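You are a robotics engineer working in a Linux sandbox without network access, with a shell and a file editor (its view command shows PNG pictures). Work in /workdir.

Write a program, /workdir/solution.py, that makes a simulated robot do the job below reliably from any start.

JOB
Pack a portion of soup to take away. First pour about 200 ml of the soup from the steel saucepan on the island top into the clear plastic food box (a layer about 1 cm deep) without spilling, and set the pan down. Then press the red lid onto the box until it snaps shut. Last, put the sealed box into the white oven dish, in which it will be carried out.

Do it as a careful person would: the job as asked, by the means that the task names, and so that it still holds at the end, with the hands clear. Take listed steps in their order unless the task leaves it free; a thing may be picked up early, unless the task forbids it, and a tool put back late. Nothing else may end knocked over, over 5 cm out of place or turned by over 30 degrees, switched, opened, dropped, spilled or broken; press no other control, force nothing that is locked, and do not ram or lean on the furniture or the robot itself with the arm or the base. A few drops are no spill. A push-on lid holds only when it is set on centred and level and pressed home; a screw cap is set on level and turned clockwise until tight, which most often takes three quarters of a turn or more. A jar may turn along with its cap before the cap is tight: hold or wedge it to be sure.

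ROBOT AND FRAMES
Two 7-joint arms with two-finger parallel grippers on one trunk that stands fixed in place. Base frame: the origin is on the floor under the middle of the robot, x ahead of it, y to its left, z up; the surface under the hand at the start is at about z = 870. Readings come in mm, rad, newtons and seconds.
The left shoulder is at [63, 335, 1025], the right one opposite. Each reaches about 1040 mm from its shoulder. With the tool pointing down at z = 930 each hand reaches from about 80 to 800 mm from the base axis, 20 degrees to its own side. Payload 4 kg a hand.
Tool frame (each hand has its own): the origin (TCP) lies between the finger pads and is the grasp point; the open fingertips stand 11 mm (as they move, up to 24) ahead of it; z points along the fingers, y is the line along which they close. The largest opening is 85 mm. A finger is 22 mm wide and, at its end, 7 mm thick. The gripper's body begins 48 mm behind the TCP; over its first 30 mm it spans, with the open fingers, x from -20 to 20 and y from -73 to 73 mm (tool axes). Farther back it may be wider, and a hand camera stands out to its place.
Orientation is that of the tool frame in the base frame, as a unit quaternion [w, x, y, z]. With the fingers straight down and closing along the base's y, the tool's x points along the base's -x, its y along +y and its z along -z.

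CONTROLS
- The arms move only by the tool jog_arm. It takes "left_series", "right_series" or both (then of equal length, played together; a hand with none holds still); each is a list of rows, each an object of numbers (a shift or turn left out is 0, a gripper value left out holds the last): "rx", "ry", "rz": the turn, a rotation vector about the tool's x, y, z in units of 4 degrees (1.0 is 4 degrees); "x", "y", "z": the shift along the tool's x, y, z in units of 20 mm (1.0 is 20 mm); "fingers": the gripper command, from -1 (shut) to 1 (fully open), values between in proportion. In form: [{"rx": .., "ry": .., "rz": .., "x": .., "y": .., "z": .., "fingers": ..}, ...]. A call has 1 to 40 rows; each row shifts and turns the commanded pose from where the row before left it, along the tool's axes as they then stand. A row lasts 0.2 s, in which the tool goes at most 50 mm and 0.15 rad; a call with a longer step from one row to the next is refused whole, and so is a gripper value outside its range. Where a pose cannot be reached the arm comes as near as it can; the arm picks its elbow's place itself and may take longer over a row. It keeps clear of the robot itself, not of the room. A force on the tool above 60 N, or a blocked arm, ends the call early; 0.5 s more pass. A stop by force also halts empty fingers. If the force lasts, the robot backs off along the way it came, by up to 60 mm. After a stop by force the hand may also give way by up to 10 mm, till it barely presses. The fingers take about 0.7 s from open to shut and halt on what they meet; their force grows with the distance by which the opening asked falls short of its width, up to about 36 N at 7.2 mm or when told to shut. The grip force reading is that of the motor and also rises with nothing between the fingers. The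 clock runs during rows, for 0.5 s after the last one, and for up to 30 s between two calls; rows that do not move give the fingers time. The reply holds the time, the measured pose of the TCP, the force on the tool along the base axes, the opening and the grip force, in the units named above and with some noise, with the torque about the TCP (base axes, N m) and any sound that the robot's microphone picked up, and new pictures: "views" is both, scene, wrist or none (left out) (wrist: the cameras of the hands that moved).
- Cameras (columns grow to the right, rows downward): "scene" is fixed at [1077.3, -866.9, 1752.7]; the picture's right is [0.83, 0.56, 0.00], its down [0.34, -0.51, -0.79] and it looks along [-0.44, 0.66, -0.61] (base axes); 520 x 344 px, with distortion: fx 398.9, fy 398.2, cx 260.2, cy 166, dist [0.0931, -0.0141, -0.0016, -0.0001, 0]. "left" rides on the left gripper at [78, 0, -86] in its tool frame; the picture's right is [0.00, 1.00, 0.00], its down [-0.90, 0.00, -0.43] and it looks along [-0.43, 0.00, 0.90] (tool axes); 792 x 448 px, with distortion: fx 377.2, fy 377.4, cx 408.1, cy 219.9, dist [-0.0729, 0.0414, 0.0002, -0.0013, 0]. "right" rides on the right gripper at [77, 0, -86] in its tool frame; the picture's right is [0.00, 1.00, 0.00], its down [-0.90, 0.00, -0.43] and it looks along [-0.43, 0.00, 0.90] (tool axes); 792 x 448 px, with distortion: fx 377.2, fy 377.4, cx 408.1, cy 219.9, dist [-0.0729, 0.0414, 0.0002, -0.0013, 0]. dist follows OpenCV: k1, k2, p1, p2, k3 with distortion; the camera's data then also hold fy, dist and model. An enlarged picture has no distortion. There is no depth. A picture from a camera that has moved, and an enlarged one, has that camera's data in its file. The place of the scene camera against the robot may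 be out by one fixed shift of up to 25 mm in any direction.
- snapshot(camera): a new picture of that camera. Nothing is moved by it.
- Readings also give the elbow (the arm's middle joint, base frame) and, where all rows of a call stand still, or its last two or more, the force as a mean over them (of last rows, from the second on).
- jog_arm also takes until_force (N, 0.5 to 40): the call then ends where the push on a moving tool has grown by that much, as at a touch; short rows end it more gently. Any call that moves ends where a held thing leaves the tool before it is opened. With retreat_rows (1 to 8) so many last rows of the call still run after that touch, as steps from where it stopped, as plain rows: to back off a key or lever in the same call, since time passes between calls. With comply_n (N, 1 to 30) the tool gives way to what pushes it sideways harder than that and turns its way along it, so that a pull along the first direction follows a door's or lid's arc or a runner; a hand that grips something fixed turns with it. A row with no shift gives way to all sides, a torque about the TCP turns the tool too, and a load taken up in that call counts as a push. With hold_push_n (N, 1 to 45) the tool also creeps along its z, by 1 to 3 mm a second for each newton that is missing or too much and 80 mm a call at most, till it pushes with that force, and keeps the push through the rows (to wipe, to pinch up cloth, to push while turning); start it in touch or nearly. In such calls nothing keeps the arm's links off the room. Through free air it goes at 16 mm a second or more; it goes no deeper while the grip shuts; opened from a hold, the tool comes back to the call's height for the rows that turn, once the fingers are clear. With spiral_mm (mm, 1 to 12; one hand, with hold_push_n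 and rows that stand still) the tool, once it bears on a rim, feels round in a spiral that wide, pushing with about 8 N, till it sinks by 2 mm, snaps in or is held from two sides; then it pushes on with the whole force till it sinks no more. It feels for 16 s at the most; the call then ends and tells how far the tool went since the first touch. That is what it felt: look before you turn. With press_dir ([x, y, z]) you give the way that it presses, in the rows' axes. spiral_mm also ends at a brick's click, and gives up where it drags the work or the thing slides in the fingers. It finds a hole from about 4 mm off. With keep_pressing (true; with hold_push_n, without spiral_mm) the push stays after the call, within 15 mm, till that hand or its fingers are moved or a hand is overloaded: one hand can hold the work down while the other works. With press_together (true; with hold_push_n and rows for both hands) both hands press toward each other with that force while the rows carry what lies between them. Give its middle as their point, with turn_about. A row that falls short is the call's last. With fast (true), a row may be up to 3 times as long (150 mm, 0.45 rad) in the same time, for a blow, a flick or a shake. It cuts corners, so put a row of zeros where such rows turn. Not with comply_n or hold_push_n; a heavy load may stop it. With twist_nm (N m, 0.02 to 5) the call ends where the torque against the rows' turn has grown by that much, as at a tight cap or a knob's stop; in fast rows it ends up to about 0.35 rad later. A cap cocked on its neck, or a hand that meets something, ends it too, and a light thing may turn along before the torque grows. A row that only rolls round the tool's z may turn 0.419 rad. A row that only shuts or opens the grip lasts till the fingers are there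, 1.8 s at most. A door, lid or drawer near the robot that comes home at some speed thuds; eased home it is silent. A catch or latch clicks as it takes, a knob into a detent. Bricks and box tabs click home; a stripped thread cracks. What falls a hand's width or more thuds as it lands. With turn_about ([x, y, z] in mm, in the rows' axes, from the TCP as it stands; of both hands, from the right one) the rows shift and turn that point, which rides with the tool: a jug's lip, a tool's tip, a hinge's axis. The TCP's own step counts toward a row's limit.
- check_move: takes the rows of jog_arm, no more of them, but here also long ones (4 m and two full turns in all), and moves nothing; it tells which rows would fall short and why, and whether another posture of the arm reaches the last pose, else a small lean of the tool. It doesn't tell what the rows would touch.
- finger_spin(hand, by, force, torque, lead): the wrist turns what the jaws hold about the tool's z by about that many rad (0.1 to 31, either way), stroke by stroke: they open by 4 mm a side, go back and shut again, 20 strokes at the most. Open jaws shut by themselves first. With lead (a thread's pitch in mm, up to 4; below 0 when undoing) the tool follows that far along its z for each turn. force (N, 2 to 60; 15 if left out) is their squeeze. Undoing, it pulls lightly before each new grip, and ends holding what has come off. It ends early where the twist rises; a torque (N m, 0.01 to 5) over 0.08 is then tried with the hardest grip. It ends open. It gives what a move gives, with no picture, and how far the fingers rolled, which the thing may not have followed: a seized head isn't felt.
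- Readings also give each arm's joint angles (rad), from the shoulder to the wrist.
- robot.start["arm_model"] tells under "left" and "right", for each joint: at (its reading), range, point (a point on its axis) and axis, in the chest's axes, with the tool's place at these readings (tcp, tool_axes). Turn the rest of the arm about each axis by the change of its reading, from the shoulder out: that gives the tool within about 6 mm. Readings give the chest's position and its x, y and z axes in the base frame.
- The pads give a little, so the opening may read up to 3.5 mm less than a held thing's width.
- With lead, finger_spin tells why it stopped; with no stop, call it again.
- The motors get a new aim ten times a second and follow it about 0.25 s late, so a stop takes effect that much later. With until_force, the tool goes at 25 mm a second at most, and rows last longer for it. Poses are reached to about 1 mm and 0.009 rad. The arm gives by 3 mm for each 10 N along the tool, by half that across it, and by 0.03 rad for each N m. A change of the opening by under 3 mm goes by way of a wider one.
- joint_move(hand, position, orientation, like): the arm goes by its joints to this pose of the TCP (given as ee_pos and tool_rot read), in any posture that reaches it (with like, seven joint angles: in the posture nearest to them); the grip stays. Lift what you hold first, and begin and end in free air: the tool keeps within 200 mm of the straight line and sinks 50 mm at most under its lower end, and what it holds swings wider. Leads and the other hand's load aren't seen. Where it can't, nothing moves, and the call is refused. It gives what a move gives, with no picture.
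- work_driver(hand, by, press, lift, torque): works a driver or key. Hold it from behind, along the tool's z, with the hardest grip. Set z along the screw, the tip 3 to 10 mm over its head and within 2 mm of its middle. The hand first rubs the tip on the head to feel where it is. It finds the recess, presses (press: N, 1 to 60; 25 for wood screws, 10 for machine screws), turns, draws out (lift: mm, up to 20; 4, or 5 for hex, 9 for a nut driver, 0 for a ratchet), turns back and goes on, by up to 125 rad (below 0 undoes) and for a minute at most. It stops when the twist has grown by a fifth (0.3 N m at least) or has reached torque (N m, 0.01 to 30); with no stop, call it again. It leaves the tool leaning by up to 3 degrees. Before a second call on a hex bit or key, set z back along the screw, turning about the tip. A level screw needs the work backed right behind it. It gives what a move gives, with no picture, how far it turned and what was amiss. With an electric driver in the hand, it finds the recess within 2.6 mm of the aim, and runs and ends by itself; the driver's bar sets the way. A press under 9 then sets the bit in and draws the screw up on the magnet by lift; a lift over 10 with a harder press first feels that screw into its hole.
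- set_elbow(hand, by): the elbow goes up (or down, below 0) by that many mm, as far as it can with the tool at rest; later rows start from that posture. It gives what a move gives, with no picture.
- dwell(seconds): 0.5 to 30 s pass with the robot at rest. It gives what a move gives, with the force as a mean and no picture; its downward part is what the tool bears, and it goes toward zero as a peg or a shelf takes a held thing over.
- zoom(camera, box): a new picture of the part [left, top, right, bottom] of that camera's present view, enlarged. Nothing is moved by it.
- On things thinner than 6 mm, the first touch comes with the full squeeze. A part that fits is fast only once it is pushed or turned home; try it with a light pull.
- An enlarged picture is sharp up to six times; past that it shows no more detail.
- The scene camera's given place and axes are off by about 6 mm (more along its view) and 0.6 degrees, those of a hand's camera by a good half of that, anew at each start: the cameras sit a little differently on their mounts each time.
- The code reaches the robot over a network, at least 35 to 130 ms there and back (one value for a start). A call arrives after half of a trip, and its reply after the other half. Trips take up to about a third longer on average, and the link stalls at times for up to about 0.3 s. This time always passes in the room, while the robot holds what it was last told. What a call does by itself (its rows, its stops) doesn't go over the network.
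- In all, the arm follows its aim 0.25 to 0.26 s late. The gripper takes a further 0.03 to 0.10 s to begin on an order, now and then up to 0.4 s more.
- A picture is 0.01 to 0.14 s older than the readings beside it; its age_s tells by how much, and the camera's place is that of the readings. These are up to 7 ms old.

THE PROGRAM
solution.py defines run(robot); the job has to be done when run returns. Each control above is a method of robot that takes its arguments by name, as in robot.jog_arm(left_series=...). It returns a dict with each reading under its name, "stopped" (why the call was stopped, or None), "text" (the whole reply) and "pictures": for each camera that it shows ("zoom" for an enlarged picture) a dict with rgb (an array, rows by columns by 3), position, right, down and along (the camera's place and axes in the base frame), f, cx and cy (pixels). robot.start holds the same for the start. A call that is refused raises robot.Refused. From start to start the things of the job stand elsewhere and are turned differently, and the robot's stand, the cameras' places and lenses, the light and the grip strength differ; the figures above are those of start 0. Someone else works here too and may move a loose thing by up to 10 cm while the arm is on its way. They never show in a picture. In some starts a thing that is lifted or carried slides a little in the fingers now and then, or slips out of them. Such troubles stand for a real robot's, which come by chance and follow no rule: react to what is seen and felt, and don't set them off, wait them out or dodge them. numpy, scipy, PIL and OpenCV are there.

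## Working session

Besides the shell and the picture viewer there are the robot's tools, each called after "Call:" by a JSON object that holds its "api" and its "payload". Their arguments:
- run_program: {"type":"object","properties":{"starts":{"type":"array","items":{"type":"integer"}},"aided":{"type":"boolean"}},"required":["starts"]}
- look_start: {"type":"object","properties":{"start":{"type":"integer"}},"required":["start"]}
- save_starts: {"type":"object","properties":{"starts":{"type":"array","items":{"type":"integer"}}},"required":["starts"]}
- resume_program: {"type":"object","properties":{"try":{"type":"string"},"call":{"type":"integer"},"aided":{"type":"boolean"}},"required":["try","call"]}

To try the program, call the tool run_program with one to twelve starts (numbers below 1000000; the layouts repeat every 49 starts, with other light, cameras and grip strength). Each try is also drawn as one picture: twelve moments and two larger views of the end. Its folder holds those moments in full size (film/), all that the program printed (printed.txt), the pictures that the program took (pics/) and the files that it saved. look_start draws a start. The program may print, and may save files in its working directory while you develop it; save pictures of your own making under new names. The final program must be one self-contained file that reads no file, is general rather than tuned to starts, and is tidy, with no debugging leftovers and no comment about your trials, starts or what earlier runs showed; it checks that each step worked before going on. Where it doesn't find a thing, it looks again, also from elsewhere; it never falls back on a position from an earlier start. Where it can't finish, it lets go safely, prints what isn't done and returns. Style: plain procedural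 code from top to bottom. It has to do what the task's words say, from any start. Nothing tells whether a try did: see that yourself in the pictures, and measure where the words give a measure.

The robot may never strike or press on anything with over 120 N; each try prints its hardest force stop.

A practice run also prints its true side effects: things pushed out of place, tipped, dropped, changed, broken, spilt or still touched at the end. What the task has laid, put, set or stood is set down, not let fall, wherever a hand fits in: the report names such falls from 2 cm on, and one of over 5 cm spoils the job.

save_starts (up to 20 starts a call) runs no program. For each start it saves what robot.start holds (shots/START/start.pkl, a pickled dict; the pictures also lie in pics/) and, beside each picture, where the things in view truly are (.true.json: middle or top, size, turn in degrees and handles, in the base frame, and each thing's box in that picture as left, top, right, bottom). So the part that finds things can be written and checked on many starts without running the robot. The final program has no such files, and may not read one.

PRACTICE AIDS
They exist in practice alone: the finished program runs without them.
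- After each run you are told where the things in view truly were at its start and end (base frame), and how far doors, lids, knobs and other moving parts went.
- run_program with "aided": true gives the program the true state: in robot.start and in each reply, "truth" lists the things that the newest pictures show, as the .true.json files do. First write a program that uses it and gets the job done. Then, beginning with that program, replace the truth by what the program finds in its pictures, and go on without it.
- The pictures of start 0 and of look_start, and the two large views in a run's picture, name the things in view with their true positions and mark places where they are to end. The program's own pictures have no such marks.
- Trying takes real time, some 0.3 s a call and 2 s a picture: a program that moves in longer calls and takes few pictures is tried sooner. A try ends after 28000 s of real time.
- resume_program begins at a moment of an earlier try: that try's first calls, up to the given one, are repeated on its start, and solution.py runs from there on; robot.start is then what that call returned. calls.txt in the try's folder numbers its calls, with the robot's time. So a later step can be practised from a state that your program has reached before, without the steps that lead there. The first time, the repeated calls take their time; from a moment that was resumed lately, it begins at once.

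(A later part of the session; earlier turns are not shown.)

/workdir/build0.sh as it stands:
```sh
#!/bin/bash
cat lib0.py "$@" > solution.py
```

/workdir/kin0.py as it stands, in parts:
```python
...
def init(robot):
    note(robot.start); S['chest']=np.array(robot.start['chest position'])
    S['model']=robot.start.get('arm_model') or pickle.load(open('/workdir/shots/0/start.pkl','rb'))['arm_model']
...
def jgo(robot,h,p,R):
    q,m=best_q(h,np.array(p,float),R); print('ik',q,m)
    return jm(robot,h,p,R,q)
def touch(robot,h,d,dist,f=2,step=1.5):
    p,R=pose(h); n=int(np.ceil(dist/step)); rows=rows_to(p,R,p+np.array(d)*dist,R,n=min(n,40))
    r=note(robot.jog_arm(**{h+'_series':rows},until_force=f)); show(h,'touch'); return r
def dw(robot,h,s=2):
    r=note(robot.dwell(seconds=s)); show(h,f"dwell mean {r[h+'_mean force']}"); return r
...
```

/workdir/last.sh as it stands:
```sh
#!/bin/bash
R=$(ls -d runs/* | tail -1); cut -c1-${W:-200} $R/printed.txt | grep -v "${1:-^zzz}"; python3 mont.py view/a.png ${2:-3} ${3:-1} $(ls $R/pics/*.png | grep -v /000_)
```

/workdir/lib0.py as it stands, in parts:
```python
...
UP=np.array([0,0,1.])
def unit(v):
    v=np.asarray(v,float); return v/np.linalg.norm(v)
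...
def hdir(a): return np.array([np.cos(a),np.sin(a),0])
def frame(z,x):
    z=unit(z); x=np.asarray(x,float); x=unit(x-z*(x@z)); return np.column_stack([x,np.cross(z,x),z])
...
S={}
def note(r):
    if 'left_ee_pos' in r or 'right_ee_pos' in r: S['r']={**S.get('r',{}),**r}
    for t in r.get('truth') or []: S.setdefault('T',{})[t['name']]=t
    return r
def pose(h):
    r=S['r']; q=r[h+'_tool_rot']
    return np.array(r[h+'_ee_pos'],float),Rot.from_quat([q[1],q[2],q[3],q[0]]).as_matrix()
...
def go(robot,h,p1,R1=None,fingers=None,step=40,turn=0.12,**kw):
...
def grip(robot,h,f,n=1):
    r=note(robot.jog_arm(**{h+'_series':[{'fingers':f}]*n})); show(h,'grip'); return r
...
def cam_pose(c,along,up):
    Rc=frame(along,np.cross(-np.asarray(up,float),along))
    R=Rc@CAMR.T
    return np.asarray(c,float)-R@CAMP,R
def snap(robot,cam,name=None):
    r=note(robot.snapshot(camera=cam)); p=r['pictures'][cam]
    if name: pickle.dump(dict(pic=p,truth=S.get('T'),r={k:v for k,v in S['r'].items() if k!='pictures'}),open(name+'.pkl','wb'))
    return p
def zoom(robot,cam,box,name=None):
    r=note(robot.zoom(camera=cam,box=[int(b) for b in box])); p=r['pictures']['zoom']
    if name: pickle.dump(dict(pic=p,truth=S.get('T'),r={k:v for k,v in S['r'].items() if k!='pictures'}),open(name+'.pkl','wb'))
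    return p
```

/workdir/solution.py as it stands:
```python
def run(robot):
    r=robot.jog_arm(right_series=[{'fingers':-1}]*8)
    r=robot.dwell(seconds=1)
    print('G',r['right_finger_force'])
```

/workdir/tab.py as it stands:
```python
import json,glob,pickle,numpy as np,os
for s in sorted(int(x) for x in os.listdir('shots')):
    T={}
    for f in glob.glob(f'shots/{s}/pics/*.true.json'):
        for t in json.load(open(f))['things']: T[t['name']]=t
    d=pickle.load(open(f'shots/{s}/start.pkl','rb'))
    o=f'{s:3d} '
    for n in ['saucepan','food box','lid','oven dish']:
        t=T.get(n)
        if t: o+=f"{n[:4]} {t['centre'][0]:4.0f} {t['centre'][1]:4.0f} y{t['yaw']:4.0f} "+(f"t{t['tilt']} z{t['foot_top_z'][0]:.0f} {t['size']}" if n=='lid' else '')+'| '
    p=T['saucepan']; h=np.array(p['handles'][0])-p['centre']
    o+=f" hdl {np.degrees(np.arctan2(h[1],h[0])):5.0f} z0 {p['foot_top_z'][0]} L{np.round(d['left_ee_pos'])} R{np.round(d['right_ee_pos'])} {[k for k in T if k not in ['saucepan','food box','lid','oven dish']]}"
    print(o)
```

```bash
cd /workdir; cat e5.py; cat vt.py; cat mont.py; python3 tab.py | head -60
```

```text
def run(robot):
    init(robot); snap(robot,'scene'); T=S['T']
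    go(robot,'left',pose('left')[0]+[0,200,0])
    pan=np.array(T['saucepan']['centre']); u=hdir(np.radians(T['saucepan']['yaw'])); c=pan-83*u; c[2]=870
    a=np.radians(43)
    g=c+135*u+[0,0,82]; R=frame(-u*np.cos(a)-UP*np.sin(a),UP)
    jgo(robot,'right',g+[0,0,130],R); go(robot,'right',g+[0,0,8],R,fingers=0); touch(robot,'right',[0,0,-1],20); grip(robot,'right',-1); dw(robot,'right')
    go(robot,'right',pose('right')[0]+[0,0,45],step=8); dw(robot,'right'); tr(robot,'saucepan',[45,165,245,305])
    box=np.array(T['food box']['centre']); pan=np.array(T['saucepan']['centre'])
    u=hdir(np.radians(T['saucepan']['yaw'])); c=pan-83*u; c[2]=pan[2]-48.5
    P0=frame(UP,-u); p,R=pose('right'); lip=c-89*u+97*UP
    lp=P0.T@(p-lip); lR=P0.T@R
    def at(lip,yaw,th):
        P=rz(yaw)@rv([0,np.radians(th),0]); return lip+P@lp,P@lR
    yaw=np.radians(90); d=hdir(yaw); L=np.array([box[0],box[1],0])-20*d
    def lz(th): return 870+61+10+min(92*np.cos(np.radians(th)),65/np.tan(np.radians(max(th,1))))
    go(robot,'right',p+[0,0,40],step=15)
    cur=at(L+UP*(lz(0)+10),yaw,0)
    r=follow(robot,'right',[cur],step=15,turn=0.06); dw(robot,'right',4)
    if r['stopped']: return
    box=np.array(tr(robot,'food box')['centre']); L=np.array([box[0],box[1],0])-20*d
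    c2=at(L+UP*(lz(0)+10),yaw,0); follow(robot,'right',[c2],start=cur,step=15); cur=c2; tr(robot,'food box')
    p,R=cam_pose(box+[-60,230,230],[60,-230,-230],UP); jgo(robot,'left',p,R)
    th0=0
    for th in [30,34,37,39,42,44,46,48,50,52,54,56,58,60,62]:
        path=[at(L+UP*lz(t),yaw,t) for t in np.linspace(th0,th,int(np.ceil((th-th0)/1.5))+1)[1:]]
        follow(robot,'right',path,start=cur); cur=path[-1]; th0=th
        f=[]; 
        for k in range(3):
            r=note(robot.dwell(seconds=2)); f.append(r['right_mean force'][2])
        p,R=pose('right')
        print(th,f,r['right_torque'],'err',p-cur[0],np.degrees(logm(R@cur[1].T)),r.get('sound'))
        if th in(30,39,42): tr(robot,'saucepan',[190,110,340,215]); snap(robot,'left')
        if f[-1]>-10.1: break
    tr(robot,'saucepan',[170,110,320,215])
    path=[at(L+UP*lz(t),yaw,t) for t in np.linspace(th0,0,25)[1:]]
    follow(robot,'right',path,start=cur); dw(robot,'right',5); snap(robot,'left')
    follow(robot,'right',[at(lip+UP*40,np.arctan2(-u[1],-u[0]),0)],step=15,turn=0.06)
    go(robot,'right',pose('right')[0]-UP*70,step=15); touch(robot,'right',[0,0,-1],30,f=11); dw(robot,'right',1); grip(robot,'right',0)
    go(robot,'right',pose('right')[0]+UP*100)
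    tr(robot,'saucepan',[170,110,320,215])
import numpy as np, cv2, pickle, json
np.set_printoptions(precision=1, suppress=True, linewidth=200)
def proj(pic,P):
    P=np.asarray(P,float); d=P-pic['position']
    z=d@pic['along']; x=d@pic['right']/z; y=d@pic['down']/z
    if pic.get('dist') is not None:
        k1,k2,p1,p2,k3=pic['dist']; r=x*x+y*y; s=1+r*(k1+r*(k2+r*k3))
        x,y=x*s+2*p1*x*y+p2*(r+2*x*x),y*s+p1*(r+2*y*y)+2*p2*x*y
    return np.stack([pic['cx']+pic['f']*x,pic['cy']+pic.get('fy',pic['f'])*y],-1)
def plane_view(pic,o,u,v,ur,vr,s=4,grid=10):
    U,V=np.meshgrid(np.arange(ur[0],ur[1],1/s),np.arange(vr[1],vr[0],-1/s))
    px=proj(pic,np.asarray(o)+U[...,None]*np.asarray(u)+V[...,None]*np.asarray(v)).astype(np.float32)
    im=cv2.remap(np.ascontiguousarray(pic['rgb'][...,::-1]),px[...,0],px[...,1],cv2.INTER_CUBIC)
    im=cv2.convertScaleAbs(im,alpha=1.5)
    ov=im.copy()
    if grid:
      for a in np.arange(np.ceil(ur[0]/grid)*grid,ur[1],grid):
        x=int((a-ur[0])*s); cv2.line(ov,(x,0),(x,im.shape[0]),(255,255,0),1)
        if a%(2*grid)==0: cv2.putText(im,f'{a:.0f}',(x+1,10),0,0.35,(0,255,255),1); cv2.putText(ov,f'{a:.0f}',(x+1,10),0,0.35,(0,255,255),1)
      for a in np.arange(np.ceil(vr[0]/grid)*grid,vr[1],grid):
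        y=int((vr[1]-a)*s); cv2.line(ov,(0,y),(im.shape[1],y),(255,255,0),1); cv2.putText(im,f'{a:.0f}',(1,y-1),0,0.35,(0,255,255),1); cv2.putText(ov,f'{a:.0f}',(1,y-1),0,0.35,(0,255,255),1)
    return cv2.addWeighted(im,0.8,ov,0.2,0)
def L(p): return pickle.load(open(p,'rb'))['pic']
def loadpic(png):
    d=json.load(open(png[:-4]+'.json')); d={k:(np.array(v) if isinstance(v,list) else v) for k,v in d.items()}
    d['rgb']=cv2.imread(png)[...,::-1].copy(); return d
import sys, cv2, numpy as np
def mont(paths, out, cols=4, scale=1.0, labels=None):
    ims=[]
    for i,p in enumerate(paths):
        im=cv2.imread(p) if isinstance(p,str) else p.copy()
        im=cv2.resize(im,None,fx=scale,fy=scale,interpolation=cv2.INTER_AREA if scale<1 else cv2.INTER_CUBIC)
        if labels is not None or isinstance(p,str):
            cv2.putText(im,str(labels[i]) if labels is not None else p[-28:],(4,16),cv2.FONT_HERSHEY_SIMPLEX,0.5,(0,255,255),1)
        ims.append(im)
    h=max(i.shape[0] for i in ims); w=max(i.shape[1] for i in ims)
    rows=(len(ims)+cols-1)//cols
    M=np.zeros((rows*h,cols*w,3),np.uint8)
    for i,im in enumerate(ims):
        M[i//cols*h:i//cols*h+im.shape[0],i%cols*w:i%cols*w+im.shape[1]]=im
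    cv2.imwrite(out,M)
if __name__=='__main__':
    mont(sys.argv[4:],sys.argv[1],int(sys.argv[2]),float(sys.argv[3]))
  0 sauc  480 -446 y-134 | food  522  -12 y -88 | lid  390  270 y 180 t4 z869 [185.0, 165.0, 17.0]| oven  909   31 y-129 |  hdl  -134 z0 870.0 L[ 362.  104. 1142.] R[ 402. -223. 1142.] []
  1 sauc  504 -523 y -65 | food  355 -144 y  74 | lid  340  220 y 180 t4 z869 [185.0, 165.0, 17.0]| oven  843   -1 y -54 |  hdl   -65 z0 870.0 L[ 540.   63. 1142.] R[ 426. -337. 1142.] []
  2 sauc  397 -564 y 178 | food  353 -113 y-174 | lid  340  270 y 180 t4 z869 [185.0, 165.0, 17.0]| oven  750   97 y -11 |  hdl   178 z0 870.0 L[ 362.  103. 1188.] R[ 366. -278. 1192.] []
  3 sauc  490 -285 y  90 | food  520   41 y -71 | lid  440  270 y 180 t4 z869 [185.0, 165.0, 17.0]| oven  984  112 y 162 |  hdl    91 z0 870.0 L[ 346.  146. 1223.] R[ 432. -158. 1142.] []
  4 sauc  612 -237 y  94 | food  351 -111 y-100 | lid  340  270 y 180 t4 z869 [185.0, 165.0, 17.0]| oven  821  216 y  65 |  hdl    94 z0 870.0 L[ 427.  169. 1142.] R[ 395. -235. 1142.] []
  5 sauc  516 -492 y -66 | food  438 -155 y  74 | lid  390  320 y 180 t4 z869 [185.0, 165.0, 17.0]| oven  894   33 y  29 |  hdl   -66 z0 870.0 L[ 369.   75. 1142.] R[ 398. -230. 1142.] []
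  6 sauc  505 -433 y  26 | food  496   39 y -23 | lid  390  270 y 180 t4 z869 [185.0, 165.0, 17.0]| oven  849  142 y  -6 |  hdl    26 z0 870.0 L[ 356.  121. 1208.] R[ 430. -162. 1142.] []
  7 sauc  573 -510 y   7 | food  400   78 y-110 | lid  390  320 y 180 t4 z869 [185.0, 165.0, 17.0]| oven  599 -164 y 178 |  hdl     7 z0 870.0 L[ 347.  146. 1222.] R[ 414. -200. 1142.] []
  8 sauc  616 -355 y 162 | food  474  -48 y 141 | lid  390  220 y 180 t4 z869 [185.0, 165.0, 17.0]| oven  977    5 y-105 |  hdl   162 z0 870.0 L[ 349.  141. 1168.] R[ 294. -590. 1187.] []
  9 sauc  474 -566 y-136 | food  430 -157 y 125 | lid  390  220 y 180 t4 z869 [185.0, 165.0, 17.0]| oven  789   47 y -77 |  hdl  -136 z0 870.0 L[ 372.   59. 1142.] R[ 343. -306. 1211.] []
 10 sauc  532 -401 y -54 | food  499   44 y  79 | lid  440  270 y 180 t4 z869 [185.0, 165.0, 17.0]| oven  974  101 y   6 |  hdl   -54 z0 870.0 L[ 327.  186. 1206.] R[ 352. -133. 1184.] []
 11 sauc  500 -500 y -62 | food  458 -122 y  76 | lid  390  270 y 180 t4 z869 [185.0, 165.0, 17.0]| oven  883  -16 y-133 |  hdl   -62 z0 870.0 L[ 369.   74. 1180.] R[ 376. -265. 1142.] []
 12 sauc  493 -374 y-109 | food  498   86 y 102 | lid  390  320 y 180 t4 z869 [185.0, 165.0, 17.0]| oven  866  -76 y-154 |  hdl  -109 z0 870.0 L[ 392.  240. 1182.] R[ 344. -152. 1205.] []
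 13 sauc  417 -298 y  95 | food  375   27 y-101 | lid  340  270 y 180 t4 z869 [185.0, 165.0, 17.0]| oven  856   42 y  -1 |  hdl    95 z0 870.0 L[ 354.  128. 1164.] R[ 353. -130. 1198.] []
 14 sauc  481 -392 y -36 | food  541  -50 y-114 | lid  390  270 y 180 t4 z869 [185.0, 165.0, 17.0]| oven  956  104 y-131 |  hdl   -36 z0 870.0 L[ 357.  119. 1204.] R[ 354. -127. 1199.] []
 15 sauc  463 -551 y -98 | food  430 -104 y 113 | lid  390  220 y 180 t4 z869 [185.0, 165.0, 17.0]| oven  898  113 y 149 |  hdl   -98 z0 870.0 L[ 372.   58. 1142.] R[ 409. -211. 1142.] []
 16 sauc  611  226 y-156 | food  346  353 y -52 | lid  120  502 y-135 t4 z869 [185.0, 165.0, 17.0]| oven  535  901 y  22 |  hdl  -156 z0 870.0 L[ 417.  468. 1142.] R[ 375.   29. 1171.] []
 17 sauc  565 -394 y -83 | food  546    9 y   7 | lid  340  270 y 180 t4 z869 [185.0, 165.0, 17.0]| oven  832  306 y 175 |  hdl   -83 z0 870.0 L[ 388.  248. 1142.] R[ 425. -176. 1141.] []
 18 sauc  502 -527 y 146 | food  342  -10 y -93 | lid  340  270 y 180 t4 z869 [185.0, 165.0, 17.0]| oven  752  -56 y -37 |  hdl   146 z0 870.0 L[ 371.   62. 1180.] R[ 381. -258. 1142.] []
 19 sauc  411 -301 y -97 | food  408   30 y -15 | lid  390  270 y 180 t4 z869 [185.0, 165.0, 17.0]| oven  852  193 y 104 |  hdl   -97 z0 870.0 L[ 342.  156. 1224.] R[ 439. -137. 1142.] []
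 20 sauc  513 -483 y-133 | food  431  -53 y  57 | lid  390  270 y 180 t4 z869 [185.0, 165.0, 17.0]| oven  895  -58 y   5 |  hdl  -132 z0 870.0 L[ 366.   85. 1189.] R[ 340. -162. 1196.] []
 21 sauc  570 -653 y-154 | food  741 -214 y-180 | lid  440  270 y 180 t4 z869 [185.0, 165.0, 17.0]| oven  726  125 y  83 |  hdl  -154 z0 870.0 L[ 372.   55. 1142.] R[ 385. -252. 1197.] []
 22 sauc  636 -491 y-155 | food  681  -57 y  95 | lid  390  220 y 180 t4 z869 [185.0, 165.0, 17.0]| oven  881  260 y-152 |  hdl  -155 z0 870.0 L[ 363.   98. 1142.] R[ 300. -580. 1142.] []
 23 sauc  375 -612 y-106 | food  398 -288 y  30 | lid  340  270 y 180 t4 z869 [185.0, 165.0, 17.0]| oven  799 -135 y -25 |  hdl  -106 z0 870.0 L[ 460.    5. 1172.] R[ 437. -450. 1142.] []
 24 sauc  558 -402 y 172 | food  458 -158 y -92 | lid  440  220 y 180 t4 z869 [185.0, 165.0, 17.0]| oven  957 -223 y 172 |  hdl   172 z0 870.0 L[ 365.   89. 1195.] R[ 282. -249. 1254.] []
 25 sauc  551 -659 y  12 | food  548 -239 y -80 | lid  440  220 y 180 t4 z869 [185.0, 165.0, 17.0]| oven  850  -28 y  10 |  hdl    12 z0 870.0 L[ 460.    4. 1142.] R[ 341. -308. 1229.] []
 26 sauc  604 -289 y  -5 | food  502   -2 y 159 | lid  390  270 y 180 t4 z869 [185.0, 165.0, 17.0]| oven  910  286 y-124 |  hdl    -5 z0 870.0 L[ 334.  173. 1189.] R[ 333. -549. 1142.] []
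 27 sauc  551 -351 y -28 | food  431   91 y -91 | lid  390  320 y 180 t4 z869 [185.0, 165.0, 17.0]| oven  848  104 y -58 |  hdl   -28 z0 870.0 L[ 374.  268. 1200.] R[ 368.  -79. 1166.] []
 28 sauc  514 -247 y  31 | food  532   49 y -57 | lid  390  270 y 180 t4 z869 [185.0, 165.0, 17.0]| oven  955   66 y-139 |  hdl    32 z0 870.0 L[ 330.  181. 1226.] R[ 360. -109. 1184.] []
 29 sauc  485 -548 y 137 | food  501  -79 y  16 | lid  390  270 y 180 t4 z869 [185.0, 165.0, 17.0]| oven  882   87 y  13 |  hdl   137 z0 870.0 L[ 360.  109. 1142.] R[ 369. -274. 1201.] []
 30 sauc  550 -429 y -63 | food  485   31 y 174 | lid  440  270 y 180 t4 z869 [185.0, 165.0, 17.0]| oven 1009    5 y  64 |  hdl   -63 z0 870.0 L[ 342.  157. 1164.] R[ 358. -115. 1191.] []
 31 sauc  503 -477 y -19 | food  489   19 y 123 | lid  390  270 y 180 t4 z869 [185.0, 165.0, 17.0]| oven  833 -136 y-170 |  hdl   -19 z0 870.0 L[ 358.  117. 1177.] R[ 393. -239. 1164.] []
 32 sauc  638 -328 y   3 | food  559  -45 y 112 | lid  440  270 y 180 t4 z869 [185.0, 165.0, 17.0]| oven  960  250 y-172 |  hdl     3 z0 870.0 L[ 423.  180. 1142.] R[ 316. -567. 1164.] []
 33 sauc  439 -481 y -28 | food  535   31 y  24 | lid  340  270 y 180 t4 z869 [185.0, 165.0, 17.0]| oven  918  -75 y 119 |  hdl   -28 z0 870.0 L[ 360.  108. 1142.] R[ 323. -193. 1230.] []
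 34 sauc  520 -585 y -93 | food  513   54 y-105 | lid  340  270 y 180 t4 z869 [185.0, 165.0, 17.0]| oven  776   57 y  77 |  hdl   -93 z0 870.0 L[ 342.  158. 1223.] R[ 348. -143. 1165.] []
 35 sauc  605 -429 y-178 | food  609  -60 y 100 | lid  440  220 y 180 t4 z869 [185.0, 165.0, 17.0]| oven  957  -94 y 166 |  hdl  -177 z0 870.0 L[ 359.  113. 1171.] R[ 394. -236. 1185.] []
 36 sauc  621 -551 y-103 | food  485  -10 y-171 | lid  340  270 y 180 t4 z869 [185.0, 165.0, 17.0]| oven  796  234 y-119 |  hdl  -103 z0 870.0 L[ 339.  164. 1220.] R[ 350. -139. 1168.] []
 37 sauc  548 -320 y  46 | food  513   -4 y 156 | lid  390  270 y 180 t4 z869 [185.0, 165.0, 17.0]| oven  948  212 y  33 |  hdl    45 z0 870.0 L[ 418.  191. 1162.] R[ 323. -561. 1189.] []
 38 sauc  445 -297 y -90 | food  540  100 y -51 | lid  440  320 y 180 t4 z869 [185.0, 165.0, 17.0]| oven  883  255 y-147 |  hdl   -90 z0 870.0 L[ 308.  216. 1216.] R[ 363.  -98. 1170.] []
 39 sauc  492 -405 y  -5 | food  487 -166 y 165 | lid  390  270 y 180 t4 z869 [185.0, 165.0, 17.0]| oven  844  -85 y 159 |  hdl    -5 z0 870.0 L[ 371.   64. 1142.] R[ 286. -244. 1254.] []
 40 sauc  626 -429 y-109 | food  435  102 y-136 | lid  390  320 y 180 t4 z869 [185.0, 165.0, 17.0]| oven  906   79 y-165 |  hdl  -109 z0 870.0 L[ 344.  151. 1191.] R[ 367.  -83. 1184.] []
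 41 sauc  476 -449 y-118 | food  379  -82 y 175 | lid  340  320 y 180 t4 z869 [185.0, 165.0, 17.0]| oven  849   52 y -58 |  hdl  -118 z0 870.0 L[ 368.   76. 1142.] R[ 389. -245. 1142.] []
 42 sauc  549 -334 y 164 | food  395   -1 y  77 | lid  390  270 y 180 t4 z869 [185.0, 165.0, 17.0]| oven  810  185 y -39 |  hdl   164 z0 870.0 L[ 334.  174. 1177.] R[ 352. -132. 1174.] []
 43 sauc  507 -408 y  21 | food  419  -18 y -35 | lid  340  320 y 180 t4 z869 [185.0, 165.0, 17.0]| oven  914   45 y 117 |  hdl    21 z0 870.0 L[ 348.  143. 1209.] R[ 428. -169. 1142.] []
 44 sauc  367 -361 y  79 | food  444    5 y -64 | lid  340  270 y 180 t4 z869 [185.0, 165.0, 17.0]| oven  791   40 y  78 |  hdl    78 z0 870.0 L[ 349.  142. 1204.] R[ 327. -187. 1230.] []
 45 sauc  693 -512 y -68 | food  625  194 y -37 | lid  340  270 y 180 t4 z869 [185.0, 165.0, 17.0]| oven  969   60 y  34 |  hdl   -68 z0 870.0 L[ 386.  250. 1142.] R[ 362. -102. 1142.] []
 46 sauc  491 -522 y-171 | food  405 -227 y -86 | lid  390  270 y 180 t4 z869 [185.0, 165.0, 17.0]| oven  860  -52 y 106 |  hdl  -171 z0 870.0 L[ 458.   35. 1142.] R[ 382. -386. 1142.] []
 47 sauc  536 -384 y-122 | food  471  -65 y 164 | lid  390  220 y 180 t4 z869 [185.0, 165.0, 17.0]| oven  882  125 y  36 |  hdl  -122 z0 870.0 L[ 362.  103. 1196.] R[ 429. -165. 1142.] []
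 48 sauc  740 -583 y -18 | food  440  -13 y  87 | lid  390  270 y 180 t4 z869 [185.0, 165.0, 17.0]| oven  844  -82 y 150 |  hdl   -18 z0 870.0 L[ 366.   86. 1142.] R[ 277. -600. 1142.] []
```

View /workdir/start0/pics/000_scene.png

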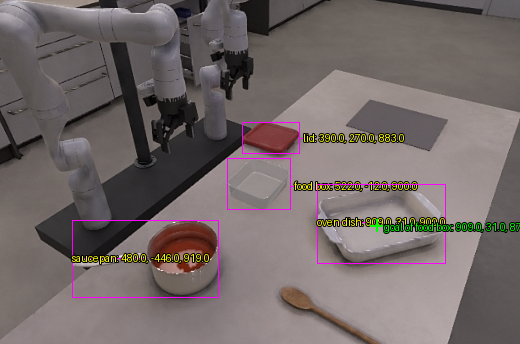

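```bash
cd /workdir; python3 -c "
import json
for t in json.load(open('shots/2/pics/000_scene.true.json')): print(t)
" | cut -c1-700; grep -l "lid" e*.py; cat e6.py | head -50; for r in 013 014 015 016 017 018; do ls -d runs/${r}*; done
```

```text
time_s
things
e1.py
e2.py
e3.py
e4.py
def run(robot):
    init(robot); T=S['T']
    pan=np.array(T['saucepan']['centre'])
    u=hdir(np.radians(T['saucepan']['yaw'])); c=pan-83*u; c[2]=870
    # profile of right gripper
    go(robot,'right',[400,-150,1100],frame([0,0,-1],[-1,0,0]),fingers=-0.55)
    p,R=cam_pose([400,330,1190],[0,-1,0],[0,0,-1]); jgo(robot,'left',p,R); note(robot.dwell(seconds=1))
    zoom(robot,'left',[408-200,220-113,408+200,220+113],'prof')
    go(robot,'right',[400,-450,1150])
    for a,r0 in [(33,140),(26,140),(20,140),(12,140),(20,125),(26,125),(40,140),(20,170)]:
        a=np.radians(a)
        g=c+r0*u+[0,0,82]; R=frame(-u*np.cos(a)-UP*np.sin(a),UP)
        if pose('right')[0][2]>1100: jgo(robot,'right',g+[0,0,130],R)
        go(robot,'right',g+[0,0,45],R,fingers=0); touch(robot,'right',[0,0,-1],55,f=3); 
        p,_=pose('right'); print('PITCH',np.degrees(a),r0,'TCP z',p[2]-870,'r',(p-c)@u)
        go(robot,'right',p-UP*1.5,R); F=[];M=[]
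        for k in range(4):
            r=note(robot.dwell(seconds=0.5)); F.append(r['right_contact_force']);M.append(r['right_torque'])
        F=np.mean(F,0);M=np.mean(M,0); print('  F',F,'M',M,'contact r',(p-c)@u+1000*(M@np.cross(u,UP))/F[2])
        go(robot,'right',g+[0,0,45],R)
    tr(robot,'saucepan')
runs/013_start0
runs/014_start0
runs/015_start1
runs/015_start2
runs/015_start3
runs/015_start4
runs/015_start5
runs/015_start6
runs/015_start7
runs/015_start8
runs/016_start2
runs/017_start0
runs/017_start1
runs/017_start2
runs/017_start5
runs/017_start8
runs/017_start9
runs/018_start10
runs/018_start11
runs/018_start12
runs/018_start13
runs/018_start14
runs/018_start15
runs/018_start16
runs/018_start17
runs/018_start18
runs/018_start19
runs/018_start20
runs/018_start21
```

```bash
cd /workdir; python3 -c "
import json
for t in json.load(open('shots/2/pics/000_scene.true.json'))['things']: print(t)
" | cut -c1-900; cat e9.py; for d in runs/016_start2 runs/017_start0 runs/017_start1 runs/017_start8; do echo == $d; cut -c1-210 $d/printed.txt | head -24; done
```

```text
{'name': 'saucepan', 'centre': [397.0, -564.0, 919.0], 'size': [344.0, 178.0, 97.0], 'yaw': 178.0, 'tilt': 0, 'foot_top_z': [870.0, 967.0], 'handles': [[287.0, -560.0, 955.0]], 'box': [80, 194, 162, 308]}
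{'name': 'food box', 'centre': [353.0, -113.0, 900.0], 'size': [177.0, 157.0, 61.0], 'yaw': -174.0, 'tilt': 0, 'foot_top_z': [870.0, 931.0], 'box': [217, 155, 282, 208]}
{'name': 'oven dish', 'centre': [750.0, 97.0, 900.0], 'size': [350.0, 220.0, 60.0], 'yaw': -11.0, 'tilt': 0, 'foot_top_z': [870.0, 930.0], 'handles': [[586.0, 129.0, 926.0], [914.0, 64.0, 926.0]], 'box': [331, 182, 455, 283]}
{'name': 'lid', 'centre': [340.0, 270.0, 883.0], 'size': [185.0, 165.0, 17.0], 'yaw': 180.0, 'tilt': 4, 'foot_top_z': [869.0, 897.0], 'box': [304, 130, 364, 165]}
def rel(robot,tag):
    snap(robot,'right'); t=S['T']['saucepan']; p,R=pose('right'); r=S['r']
    c=np.array(t['centre']); h=np.array(t['handles'][0]); v=R.T@(h-c)
    S['log'].append(f"{tag}:{np.degrees(np.arctan2(v[0],v[2]))+180-18.3+36.6:.1f}({r['right_gripper_width']},{r['right_contact_force'][2]:.0f})")
def run(robot):
    init(robot); T=S['T']; out=[]
    import io,contextlib
    with contextlib.redirect_stdout(open('log.txt','w')):
      go(robot,'left',pose('left')[0]+[0,200,0])
      for a,r0 in [(44,117),(42,135)]:
        snap(robot,'scene'); S['log']=[]
        pan=np.array(T['saucepan']['centre']); u=hdir(np.radians(T['saucepan']['yaw'])); c=pan-83*u; c[2]=870
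        a=np.radians(a)
        g=c+r0*u+[0,0,82]; R=frame(-u*np.cos(a)-UP*np.sin(a),UP)
        if jgo(robot,'right',g+[0,0,130],R) is None: break
        go(robot,'right',g+[0,0,15],R,fingers=0.0); touch(robot,'right',[0,0,-1],40)
        grip(robot,'right',-1); dw(robot,'right',1)
        p,R=pose('right'); rel(robot,'grip'); gg=S['r']['right_finger_force']
        go(robot,'right',p+[0,0,50],step=8); rel(robot,'lift')
        p1,R1=pose('right')
        for k in range(3):
            dw(robot,'right',5); rel(robot,'wait')
            follow(robot,'right',[(p1+[50,0,20],rz(0.4)@R1),(p1,R1)],step=15,turn=0.06); rel(robot,'move')
        go(robot,'right',p+[0,0,30],R,step=10); go(robot,'right',p,R,step=5); grip(robot,'right',0); go(robot,'right',p+[0,0,120],R)
        out.append(f"g={gg} r0={r0} "+' '.join(S['log']))
    print('\n'.join(out))
== runs/016_start2
go err=1.6,0.2 t=1.7 left p=[ 361.   304.3 1187.9] z=[-0. -0. -1.] x=[-1.  0. -0.] F=[0.5, -0.7, 0.3] M=[0.0, 0.04, -0.03] w=85.2 g=0.0 stop=None
REL --- 57 120
ik [ 1.28  0.14  2.51  2.01 -0.69  1.12  1.46] 0.524596942942007
jm t=6.5 right p=[ 360.5 -562.9 1081.6] z=[ 0.54 -0.02 -0.84] x=[ 0.84 -0.03  0.54] F=[0.7, -0.2, 0.0] M=[-0.02, 0.0, -0.03] w=85.1 g=0.0 stop=None
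   q [1.183, 0.154, 2.428, 2.005, -0.71, 1.133, 1.482]
go err=1.1,0.3 t=7.9 right p=[ 360.4 -563.1  947.9] z=[ 0.54 -0.02 -0.84] x=[ 0.84 -0.03  0.54] F=[0.3, -0.1, -0.6] M=[-0.03, 0.01, -0.03] w=55.1 g=0.0 stop=None
touch t=12.0 right p=[ 360.1 -562.5  924.6] z=[ 0.54 -0.02 -0.84] x=[ 0.84 -0.03  0.54] F=[0.3, -0.9, 0.1] M=[0.02, 0.0, -0.02] w=55.1 g=0.0 stop=stopped in row 18 (right hand)
grip t=13.1 right p=[ 359.7 -562.6  924.8] z=[ 0.55 -0.02 -0.84] x=[ 0.84 -0.03  0.55] F=[1.5, -1.5, -0.1] M=[0.07, 0.1, -0.02] w=24.1 g=9.5 stop=None
dwell mean [2.0, -1.57, 0.8] t=14.7 right p=[ 359.6 -562.4  924.8] z=[ 0.55 -0.02 -0.84] x=[ 0.84 -0.03  0.55] F=[1.9, -1.7, 0.9] M=[0.11, 0.19, -0.08] w=24.1 g=9.6 stop=None
REL gripped    t=14.7 tilt 0 -0.0 toolpitch 56.9 handle in tool [-44.32   0.49 -65.  ] centre [27.31 -0.82 24.75] w 24.1 g 9.6 F 0.9
go err=0.4,1.1 t=16.6 right p=[ 359.7 -562.2  969.5] z=[ 0.53 -0.03 -0.85] x=[ 0.85 -0.03  0.53] F=[-0.1, -0.1, -8.3] M=[0.0, 0.3, 0.0] w=20.7 g=18.3 stop=None
REL lifted     t=16.6 tilt 10 9.8 toolpitch 57.9 handle in tool [-43.76   0.73 -63.39] centre [13.22 -0.51 36.  ] w 20.7 g 18.3 F -8.3
go err=1.7,0.6 t=18.0 right p=[ 358.8 -560.7  999.5] z=[ 0.52 -0.02 -0.85] x=[ 0.85 -0.03  0.52] F=[0.1, -0.2, -10.1] M=[0.03, 0.9, -0.01] w=20.7 g=20.1 stop=None
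REL up         t=18.0 tilt 17 16.8 toolpitch 58.5 handle in tool [-44.15   1.09 -61.6 ] centre [ 1.61  0.23 43.78] w 20.7 g 20.1 F -10.1
dwell mean [0.12, 0.39, -10.89] t=23.6 right p=[ 358.6 -561.8  999.4] z=[ 0.52 -0.02 -0.85] x=[ 0.85 -0.03  0.52] F=[0.1, 0.1, -11.3] M=[0.04, 0.89, 0.02] w=20.7 g=19.9 stop=None
REL 5 s        t=23.6 tilt 17 16.5 toolpitch 58.5 handle in tool [-44.78   0.81 -62.11] centre [ 1.83  0.24 43.8 ] w 20.7 g 19.9 F -11.3
REL side       t=26.1 tilt 16 16.3 toolpitch 58.1 handle in tool [-45.04  -0.52 -61.46] centre [ 0.77 -0.32 43.57] w 20.7 g 19.5 F -13.3
REL back       t=28.6 tilt 16 16.8 toolpitch 58.0 handle in tool [-44.29  -0.13 -61.45] centre [ 0.43  0.3  44.39] w 20.7 g 19.9 F -12.0
dwell mean [0.0, -0.08, -11.9] t=39.3 right p=[ 357.8 -560.9  999.3] z=[ 0.54 -0.01 -0.84] x=[ 0.84 -0.04  0.54] F=[-0.3, 0.8, -11.9] M=[0.08, 1.22, -0.01] w=20.7 g=20.6 stop=None
REL 10 s       t=39.3 tilt 16 16.1 toolpitch 57.5 handle in tool [-44.83   0.57 -61.43] centre [ 0.34 -0.56 44.46] w 20.7 g 20.6 F -11.9
go err=0.6,1.6 t=40.7 right p=[ 360.2 -562.4  965. ] z=[ 0.57 -0.02 -0.82] x=[ 0.82 -0.03  0.57] F=[-0.1, -0.8, -6.3] M=[-0.05, 0.13, -0.03] w=20.7 g=19.7 stop=None
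go err=5.0,0.8 t=43.0 right p=[ 358.5 -563.   929.6] z=[ 0.54 -0.03 -0.84] x=[ 0.84 -0.03  0.54] F=[-1.9, 0.1, 10.6] M=[0.01, 0.65, -0.05] w=20.5 g=12.3 stop=None
grip t=45.0 right p=[ 357.5 -562.4  929.3] z=[ 0.54 -0.03 -0.84] x=[ 0.84 -0.04  0.54] F=[-0.9, -0.4, -0.1] M=[0.01, 0.02, 0.02] w=42.2 g=0.2 stop=None
go err=6.3,1.3 t=46.3 right p=[ 363.1 -562.7 1039.6] z=[ 0.53 -0.02 -0.85] x=[ 0.85 -0.03  0.53] F=[-0.9, 0.7, -0.2] M=[-0.04, -0.03, -0.01] w=42.2 g=0.1 stop=None
== runs/017_start0
g=36.1 r0=117 grip:44.3(20.0,0) lift:44.2(0.0,-0) wait:44.2(0.0,-1) move:44.1(0.0,1) wait:44.3(0.0,1) move:44.0(0.0,-0) wait:44.2(0.0,0) move:44.0(0.0,0)
g=35.3 r0=135 grip:42.2(20.4,-1) lift:39.8(19.7,-12) wait:39.6(19.7,-12) move:39.8(19.7,-12) wait:39.6(19.7,-13) move:39.2(19.7,-12) wait:39.6(19.7,-12) move:39.2(19.7,-12)
== runs/017_start1

== runs/017_start8
g=39.8 r0=117 grip:44.3(20.0,-0) lift:44.3(20.0,-12) wait:43.6(20.0,-10) move:43.7(20.0,-13) wait:43.3(20.0,-12) move:43.4(20.5,-12) wait:43.3(20.5,-12) move:43.1(20.5,-12)
g=38.9 r0=135 grip:42.1(20.2,2) lift:41.4(1.2,0) wait:41.9(0.2,-0) move:41.9(0.2,-0) wait:41.9(0.2,0) move:41.2(0.2,0) wait:41.2(0.2,-0) move:41.8(0.2,1)
```

```bash
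cd /workdir; cat > e10.py <<'EOF'
def info(robot,cam='scene'):
    snap(robot,cam)
    for n in ('lid','food box'):
        t=S['T'][n]; print('   T',n,t['centre'],t['yaw'],t['tilt'],t['foot_top_z'])
def run(robot):
    init(robot); T=S['T']
    lid=np.array(T['lid']['centre']); box=np.array(T['food box']['centre']); by=np.radians(T['food box']['yaw'])
    a=hdir(np.radians(T['lid']['yaw']+180)); n=np.cross(UP,a)
    a3=unit(a+UP*np.tan(np.radians(3.5)))
    R=frame(-np.cross(a3,n),-a3); g=lid+76*n
    go(robot,'left',g+[0,0,80],R,fingers=-0.35); go(robot,'left',g+[0,0,36],R); touch(robot,'left',[0,0,-1],20); grip(robot,'left',-1)
    p,R=pose('left'); go(robot,'left',p+[0,0,110],step=15); info(robot,'left')
    lid=np.array(T['lid']['centre']); p,R=pose('left'); off=R.T@(lid-p); print('lid in tool',off)
    while np.cos(by)<0: by+=np.pi
    R1=frame(-UP,-hdir(by))
    go(robot,'right',[400,-500,1150])
    c=np.array([box[0],box[1],870+61+30.]); go(robot,'left',c-R1@off+[0,0,20],R1); go(robot,'left',c-R1@off,R1); dw(robot,'left',1); info(robot,'left')
    e=box-np.array(T['lid']['centre']); e[2]=0; go(robot,'left',c-R1@off+e,R1)
    pp,RR=cam_pose([box[0]+40,box[1]-260,1040],[-40,260,-110],UP); jgo(robot,'right',pp,RR); zoom(robot,'right',[208,107,608,333])
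    touch(robot,'left',[0,0,-1],40,f=3); info(robot,'left'); zoom(robot,'right',[208,107,608,333])
    grip(robot,'left',-0.35); go(robot,'left',pose('left')[0]+[0,0,60]); info(robot,'left'); zoom(robot,'right',[208,107,608,333])
    grip(robot,'left',-1)
    go(robot,'left',[box[0],box[1],870+61+50]); touch(robot,'left',[0,0,-1],40,f=3)
    for k in range(14):
        r=note(robot.jog_arm(left_series=[{'z':0.075},{}])); print(k,r['left_ee_pos'],r['left_contact_force'],r.get('sound'),r['stopped'])
        if r['left_contact_force'][2]>50 or r['stopped']: break
    print(r['text'][-500:])
    go(robot,'left',pose('left')[0]+[0,0,60]); info(robot,'left'); zoom(robot,'right',[208,107,608,333])
EOF
./build0.sh kin0.py e10.py
```

```text
(no output)
```

Call:
{"api": "run_program", "payload": {"starts": [2], "aided": true}}

```text
start 2: the program ran to its end; ended at 49 s after 41 calls; force stops 0; side effects: none; picture: runs/019_start2/film.png
truly, at the start (base frame, mm): saucepan middle [397.0, -564.0, 919.0], turned 178.0 degrees; food box middle [353.0, -113.0, 900.0], turned -174.0 degrees; oven dish middle [750.0, 97.0, 900.0], turned -11.0 degrees; lid middle [340.0, 270.0, 883.0], turned 180.0 degrees
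truly, at the end (base frame, mm): saucepan middle [395.0, -559.0, 919.0], turned 177.0 degrees; food box middle [354.0, -114.0, 900.0], turned -174.0 degrees; oven dish middle [750.0, 97.0, 900.0], turned -11.0 degrees; lid middle [354.0, -114.0, 929.0], turned -175.0 degrees
0, -112.0, 939.0] -174.0 1 [928.0, 950.0]
   T food box [353.0, -113.0, 900.0] -174.0 0 [870.0, 931.0]
grip t=26.9 left p=[346.9 -35.5 966.7] z=[-0.  0. -1.] x=[-0.99 -0.11 -0.  ] F=[-0.9, -0.2, 0.1] M=[-0.01, 0.0, 0.01] w=27.1 g=0.0 stop=None
go err=1.3,0.2 t=27.9 left p=[ 347.4  -36.6 1026.2] z=[ 0.  0. -1.] x=[-0.99 -0.1  -0.  ] F=[0.6, -0.1, -0.7] M=[0.0, 0.02, 0.01] w=27.1 g=0.0 stop=None
   T lid [353.0, -113.0, 931.0] -175.0 0 [922.0, 939.0]
   T food box [353.0, -113.0, 900.0] -174.0 0 [870.0, 931.0]
grip t=29.2 left p=[ 347.5  -36.5 1026.3] z=[-0.  0. -1.] x=[-0.99 -0.1  -0.  ] F=[-0.7, 0.5, 0.0] M=[0.04, 0.03, -0.06] w=0.0 g=14.8 stop=None
go err=0.9,0.4 t=30.3 left p=[ 353.1 -112.1  980.9] z=[-0.    0.01 -1.  ] x=[-0.99 -0.11 -0.  ] F=[0.6, 0.5, 0.2] M=[0.0, 0.02, 0.0] w=0.0 g=14.6 stop=None
touch t=34.3 left p=[ 352.7 -111.6  958.9] z=[-0.  0. -1.] x=[-0.99 -0.1  -0.  ] F=[0.0, -1.0, 0.6] M=[0.01, 0.02, 0.02] w=0.0 g=9.7 stop=stopped in row 17 (left hand):
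0 [352.7, -111.6, 958.8] [0.0, -0.2, 2.4] None None
1 [352.8, -111.7, 958.6] [-0.6, 1.5, 6.3] None None
2 [353.0, -111.9, 958.6] [-0.6, 1.3, 6.6] None None
3 [353.0, -112.0, 958.4] [-1.5, 0.7, 11.1] None None
4 [352.7, -112.2, 957.4] [-2.4, 2.2, 11.0] None None
5 [352.8, -112.2, 957.3] [-2.9, 2.6, 15.1] None None
6 [352.9, -112.3, 957.3] [-2.2, 2.0, 16.1] None None
7 [352.9, -112.4, 957.2] [-3.2, 4.3, 19.3] None None
8 [353.0, -112.4, 957.2] [-4.0, 3.6, 20.2] None None
9 [353.1, -112.5, 957.1] [-4.4, 4.7, 24.4] None None
10 [353.2, -112.5, 957.1] [-2.6, 2.0, 25.7] None None
11 [353.5, -112.6, 957.3] [-5.1, 5.0, 29.7] None None
12 [353.6, -112.7, 957.3] [-3.5, 4.6, 30.5] None None
13 [353.8, -112.8, 957.2] [-4.4, 5.3, 34.5] None None
: [-0.483, 0.41, 0.611, 0.476]
right_contact_force: [0.4, 0.0, 0.3]
right_torque: [0.01, 0.0, -0.01]
right_gripper_width: 85.1
right_finger_force: 0.1
right_joint angles: [1.88, -1.218, 2.114, 1.806, -0.29, 1.391, 2.337]
right_elbow: [193.4, -700.7, 1175.2]
left joints allow a turn about the tool's z of: [1.745, -5.934]
chest position: [-0.4, 0.1, 1024.8]
chest axes: [[1.0, 0.0, 0.0005], [0.0, 1.0, -0.0002], [-0.0005, 0.0002, 1.0]]
hardest press of base, trunk or arm so far: 52 N
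stops so far: 1
go err=18.8,0.8 t=48.7 left p=[ 353.4 -112.7  998.4] z=[ 0.  0. -1.] x=[-0.99 -0.11 -0.  ] F=[0.2, 0.4, -0.2] M=[-0.01, 0.03, -0.02] w=0.0 g=14.7 stop=None
   T lid [354.0, -114.0, 929.0] -175.0 0 [921.0, 938.0]
   T food box [354.0, -114.0, 900.0] -174.0 0 [870.0, 931.0]
```

```bash
cd /workdir; W=170 ./last.sh '^[0-9] ' 3 0.66 | head -34; ls runs/019_start2/pics
```

```text
go err=1.3,0.4 t=4.2 left p=[339.4 347.1 963.4] z=[ 0.06 -0.   -1.  ] x=[-1.    0.   -0.06] F=[-0.1, 1.0, -0.7] M=[-0.01, 0.0, 0.02] w=27.7 g=0.1 stop=None
go err=1.4,0.5 t=5.5 left p=[340.6 344.7 918.9] z=[ 0.07  0.01 -1.  ] x=[-1.   -0.   -0.07] F=[0.3, 0.1, -0.6] M=[0.04, 0.0, 0.01] w=27.7 g=0.1 stop=None
touch t=7.5 left p=[341.4 345.1 911. ] z=[ 0.07  0.01 -1.  ] x=[-1.   -0.   -0.07] F=[0.1, -0.5, 0.8] M=[0.0, -0.03, -0.02] w=27.7 g=0.0 stop=stopped in row 7 (left hand)
grip t=8.7 left p=[341.3 345.1 911.8] z=[ 0.07  0.01 -1.  ] x=[-1.   -0.   -0.07] F=[-0.2, 0.1, 2.0] M=[-0.01, 0.04, 0.02] w=11.9 g=20.0 stop=None
go err=1.4,0.0 t=10.8 left p=[ 340.5  345.5 1020.7] z=[ 0.07  0.01 -1.  ] x=[-1.   -0.   -0.07] F=[0.5, 0.2, -0.2] M=[0.06, 0.01, 0.02] w=11.9 g=19.7 stop=None
   T lid [340.0, 269.0, 992.0] -180.0 4 [977.0, 1006.0]
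   T food box [353.0, -113.0, 900.0] -174.0 0 [870.0, 931.0]
lid in tool [  2.59 -76.67  28.13]
go err=1.1,0.4 t=12.7 right p=[ 400.9 -500.5 1150.5] z=[ 0.    0.01 -1.  ] x=[-1.  0. -0.] F=[0.0, 0.2, 0.5] M=[-0.04, 0.0, 0.03] w=85.1 g=0.1 stop=None
go err=1.2,0.2 t=15.4 left p=[ 346.9  -36.6 1010.1] z=[-0. -0. -1.] x=[-0.99 -0.1   0.  ] F=[0.2, 0.2, -1.0] M=[0.01, 0.04, 0.01] w=11.9 g=19.8 stop=None
go err=0.6,0.1 t=16.1 left p=[348.  -36.8 988.9] z=[-0. -0. -1.] x=[-0.99 -0.11  0.  ] F=[0.4, -0.1, -0.5] M=[0.09, 0.02, -0.02] w=11.9 g=19.9 stop=None
dwell mean [0.15, 0.1, -0.53] t=17.7 left p=[348.  -36.9 989.3] z=[ 0. -0. -1.] x=[-0.99 -0.1   0.  ] F=[-0.6, -0.3, -1.5] M=[0.0, -0.03, -0.01] w=11.9 g=20.1 stop=None
   T lid [353.0, -113.0, 961.0] -174.0 1 [951.0, 970.0]
   T food box [353.0, -113.0, 900.0] -174.0 0 [870.0, 931.0]
go err=1.3,0.1 t=18.5 left p=[347.9 -35.2 988.9] z=[ 0. -0. -1.] x=[-0.99 -0.1   0.  ] F=[-0.4, -1.2, -0.6] M=[0.05, 0.0, 0.02] w=11.9 g=20.1 stop=None
ik [ 1.89 -1.31  2.19  1.86 -0.36  1.34  2.26] 0.6716369631714716
jm t=21.8 right p=[ 379.1 -301.7  982.2] z=[-0.2   0.98 -0.08] x=[-0.2   0.04  0.98] F=[0.0, -1.3, 0.2] M=[0.01, -0.01, -0.02] w=85.1 g=0.1 stop=stopped (right hand): the
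   q [1.88, -1.22, 2.114, 1.805, -0.291, 1.393, 2.337]
touch t=25.9 left p=[346.7 -35.4 966.7] z=[ 0.01 -0.   -1.  ] x=[-0.99 -0.11 -0.01] F=[0.7, 0.1, -0.3] M=[0.02, -0.02, -0.04] w=11.9 g=19.8 stop=stopped in row 17 (left h
   T lid [352.0, -112.0, 939.0] -174.0 1 [928.0, 950.0]
   T food box [353.0, -113.0, 900.0] -174.0 0 [870.0, 931.0]
grip t=26.9 left p=[346.9 -35.5 966.7] z=[-0.  0. -1.] x=[-0.99 -0.11 -0.  ] F=[-0.9, -0.2, 0.1] M=[-0.01, 0.0, 0.01] w=27.1 g=0.0 stop=None
go err=1.3,0.2 t=27.9 left p=[ 347.4  -36.6 1026.2] z=[ 0.  0. -1.] x=[-0.99 -0.1  -0.  ] F=[0.6, -0.1, -0.7] M=[0.0, 0.02, 0.01] w=27.1 g=0.0 stop=None
   T lid [353.0, -113.0, 931.0] -175.0 0 [922.0, 939.0]
   T food box [353.0, -113.0, 900.0] -174.0 0 [870.0, 931.0]
grip t=29.2 left p=[ 347.5  -36.5 1026.3] z=[-0.  0. -1.] x=[-0.99 -0.1  -0.  ] F=[-0.7, 0.5, 0.0] M=[0.04, 0.03, -0.06] w=0.0 g=14.8 stop=None
go err=0.9,0.4 t=30.3 left p=[ 353.1 -112.1  980.9] z=[-0.    0.01 -1.  ] x=[-0.99 -0.11 -0.  ] F=[0.6, 0.5, 0.2] M=[0.0, 0.02, 0.0] w=0.0 g=14.6 stop=None
touch t=34.3 left p=[ 352.7 -111.6  958.9] z=[-0.  0. -1.] x=[-0.99 -0.1  -0.  ] F=[0.0, -1.0, 0.6] M=[0.01, 0.02, 0.02] w=0.0 g=9.7 stop=stopped in row 17 (left hand):
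10 [353.2, -112.5, 957.1] [-2.6, 2.0, 25.7] None None
11 [353.5, -112.6, 957.3] [-5.1, 5.0, 29.7] None None
12 [353.6, -112.7, 957.3] [-3.5, 4.6, 30.5] None None
13 [353.8, -112.8, 957.2] [-4.4, 5.3, 34.5] None None
: [-0.483, 0.41, 0.611, 0.476]
right_contact_force: [0.4, 0.0, 0.3]
000_left.json
000_left.png
000_right.json
000_right.png
000_scene.json
000_scene.png
008_left.json
008_left.png
014_left.json
014_left.png
018_zoom.json
018_zoom.png
020_left.json
020_left.png
021_zoom.json
021_zoom.png
025_left.json
025_left.png
026_zoom.json
026_zoom.png
048_left.json
048_left.png
049_zoom.json
049_zoom.png
```

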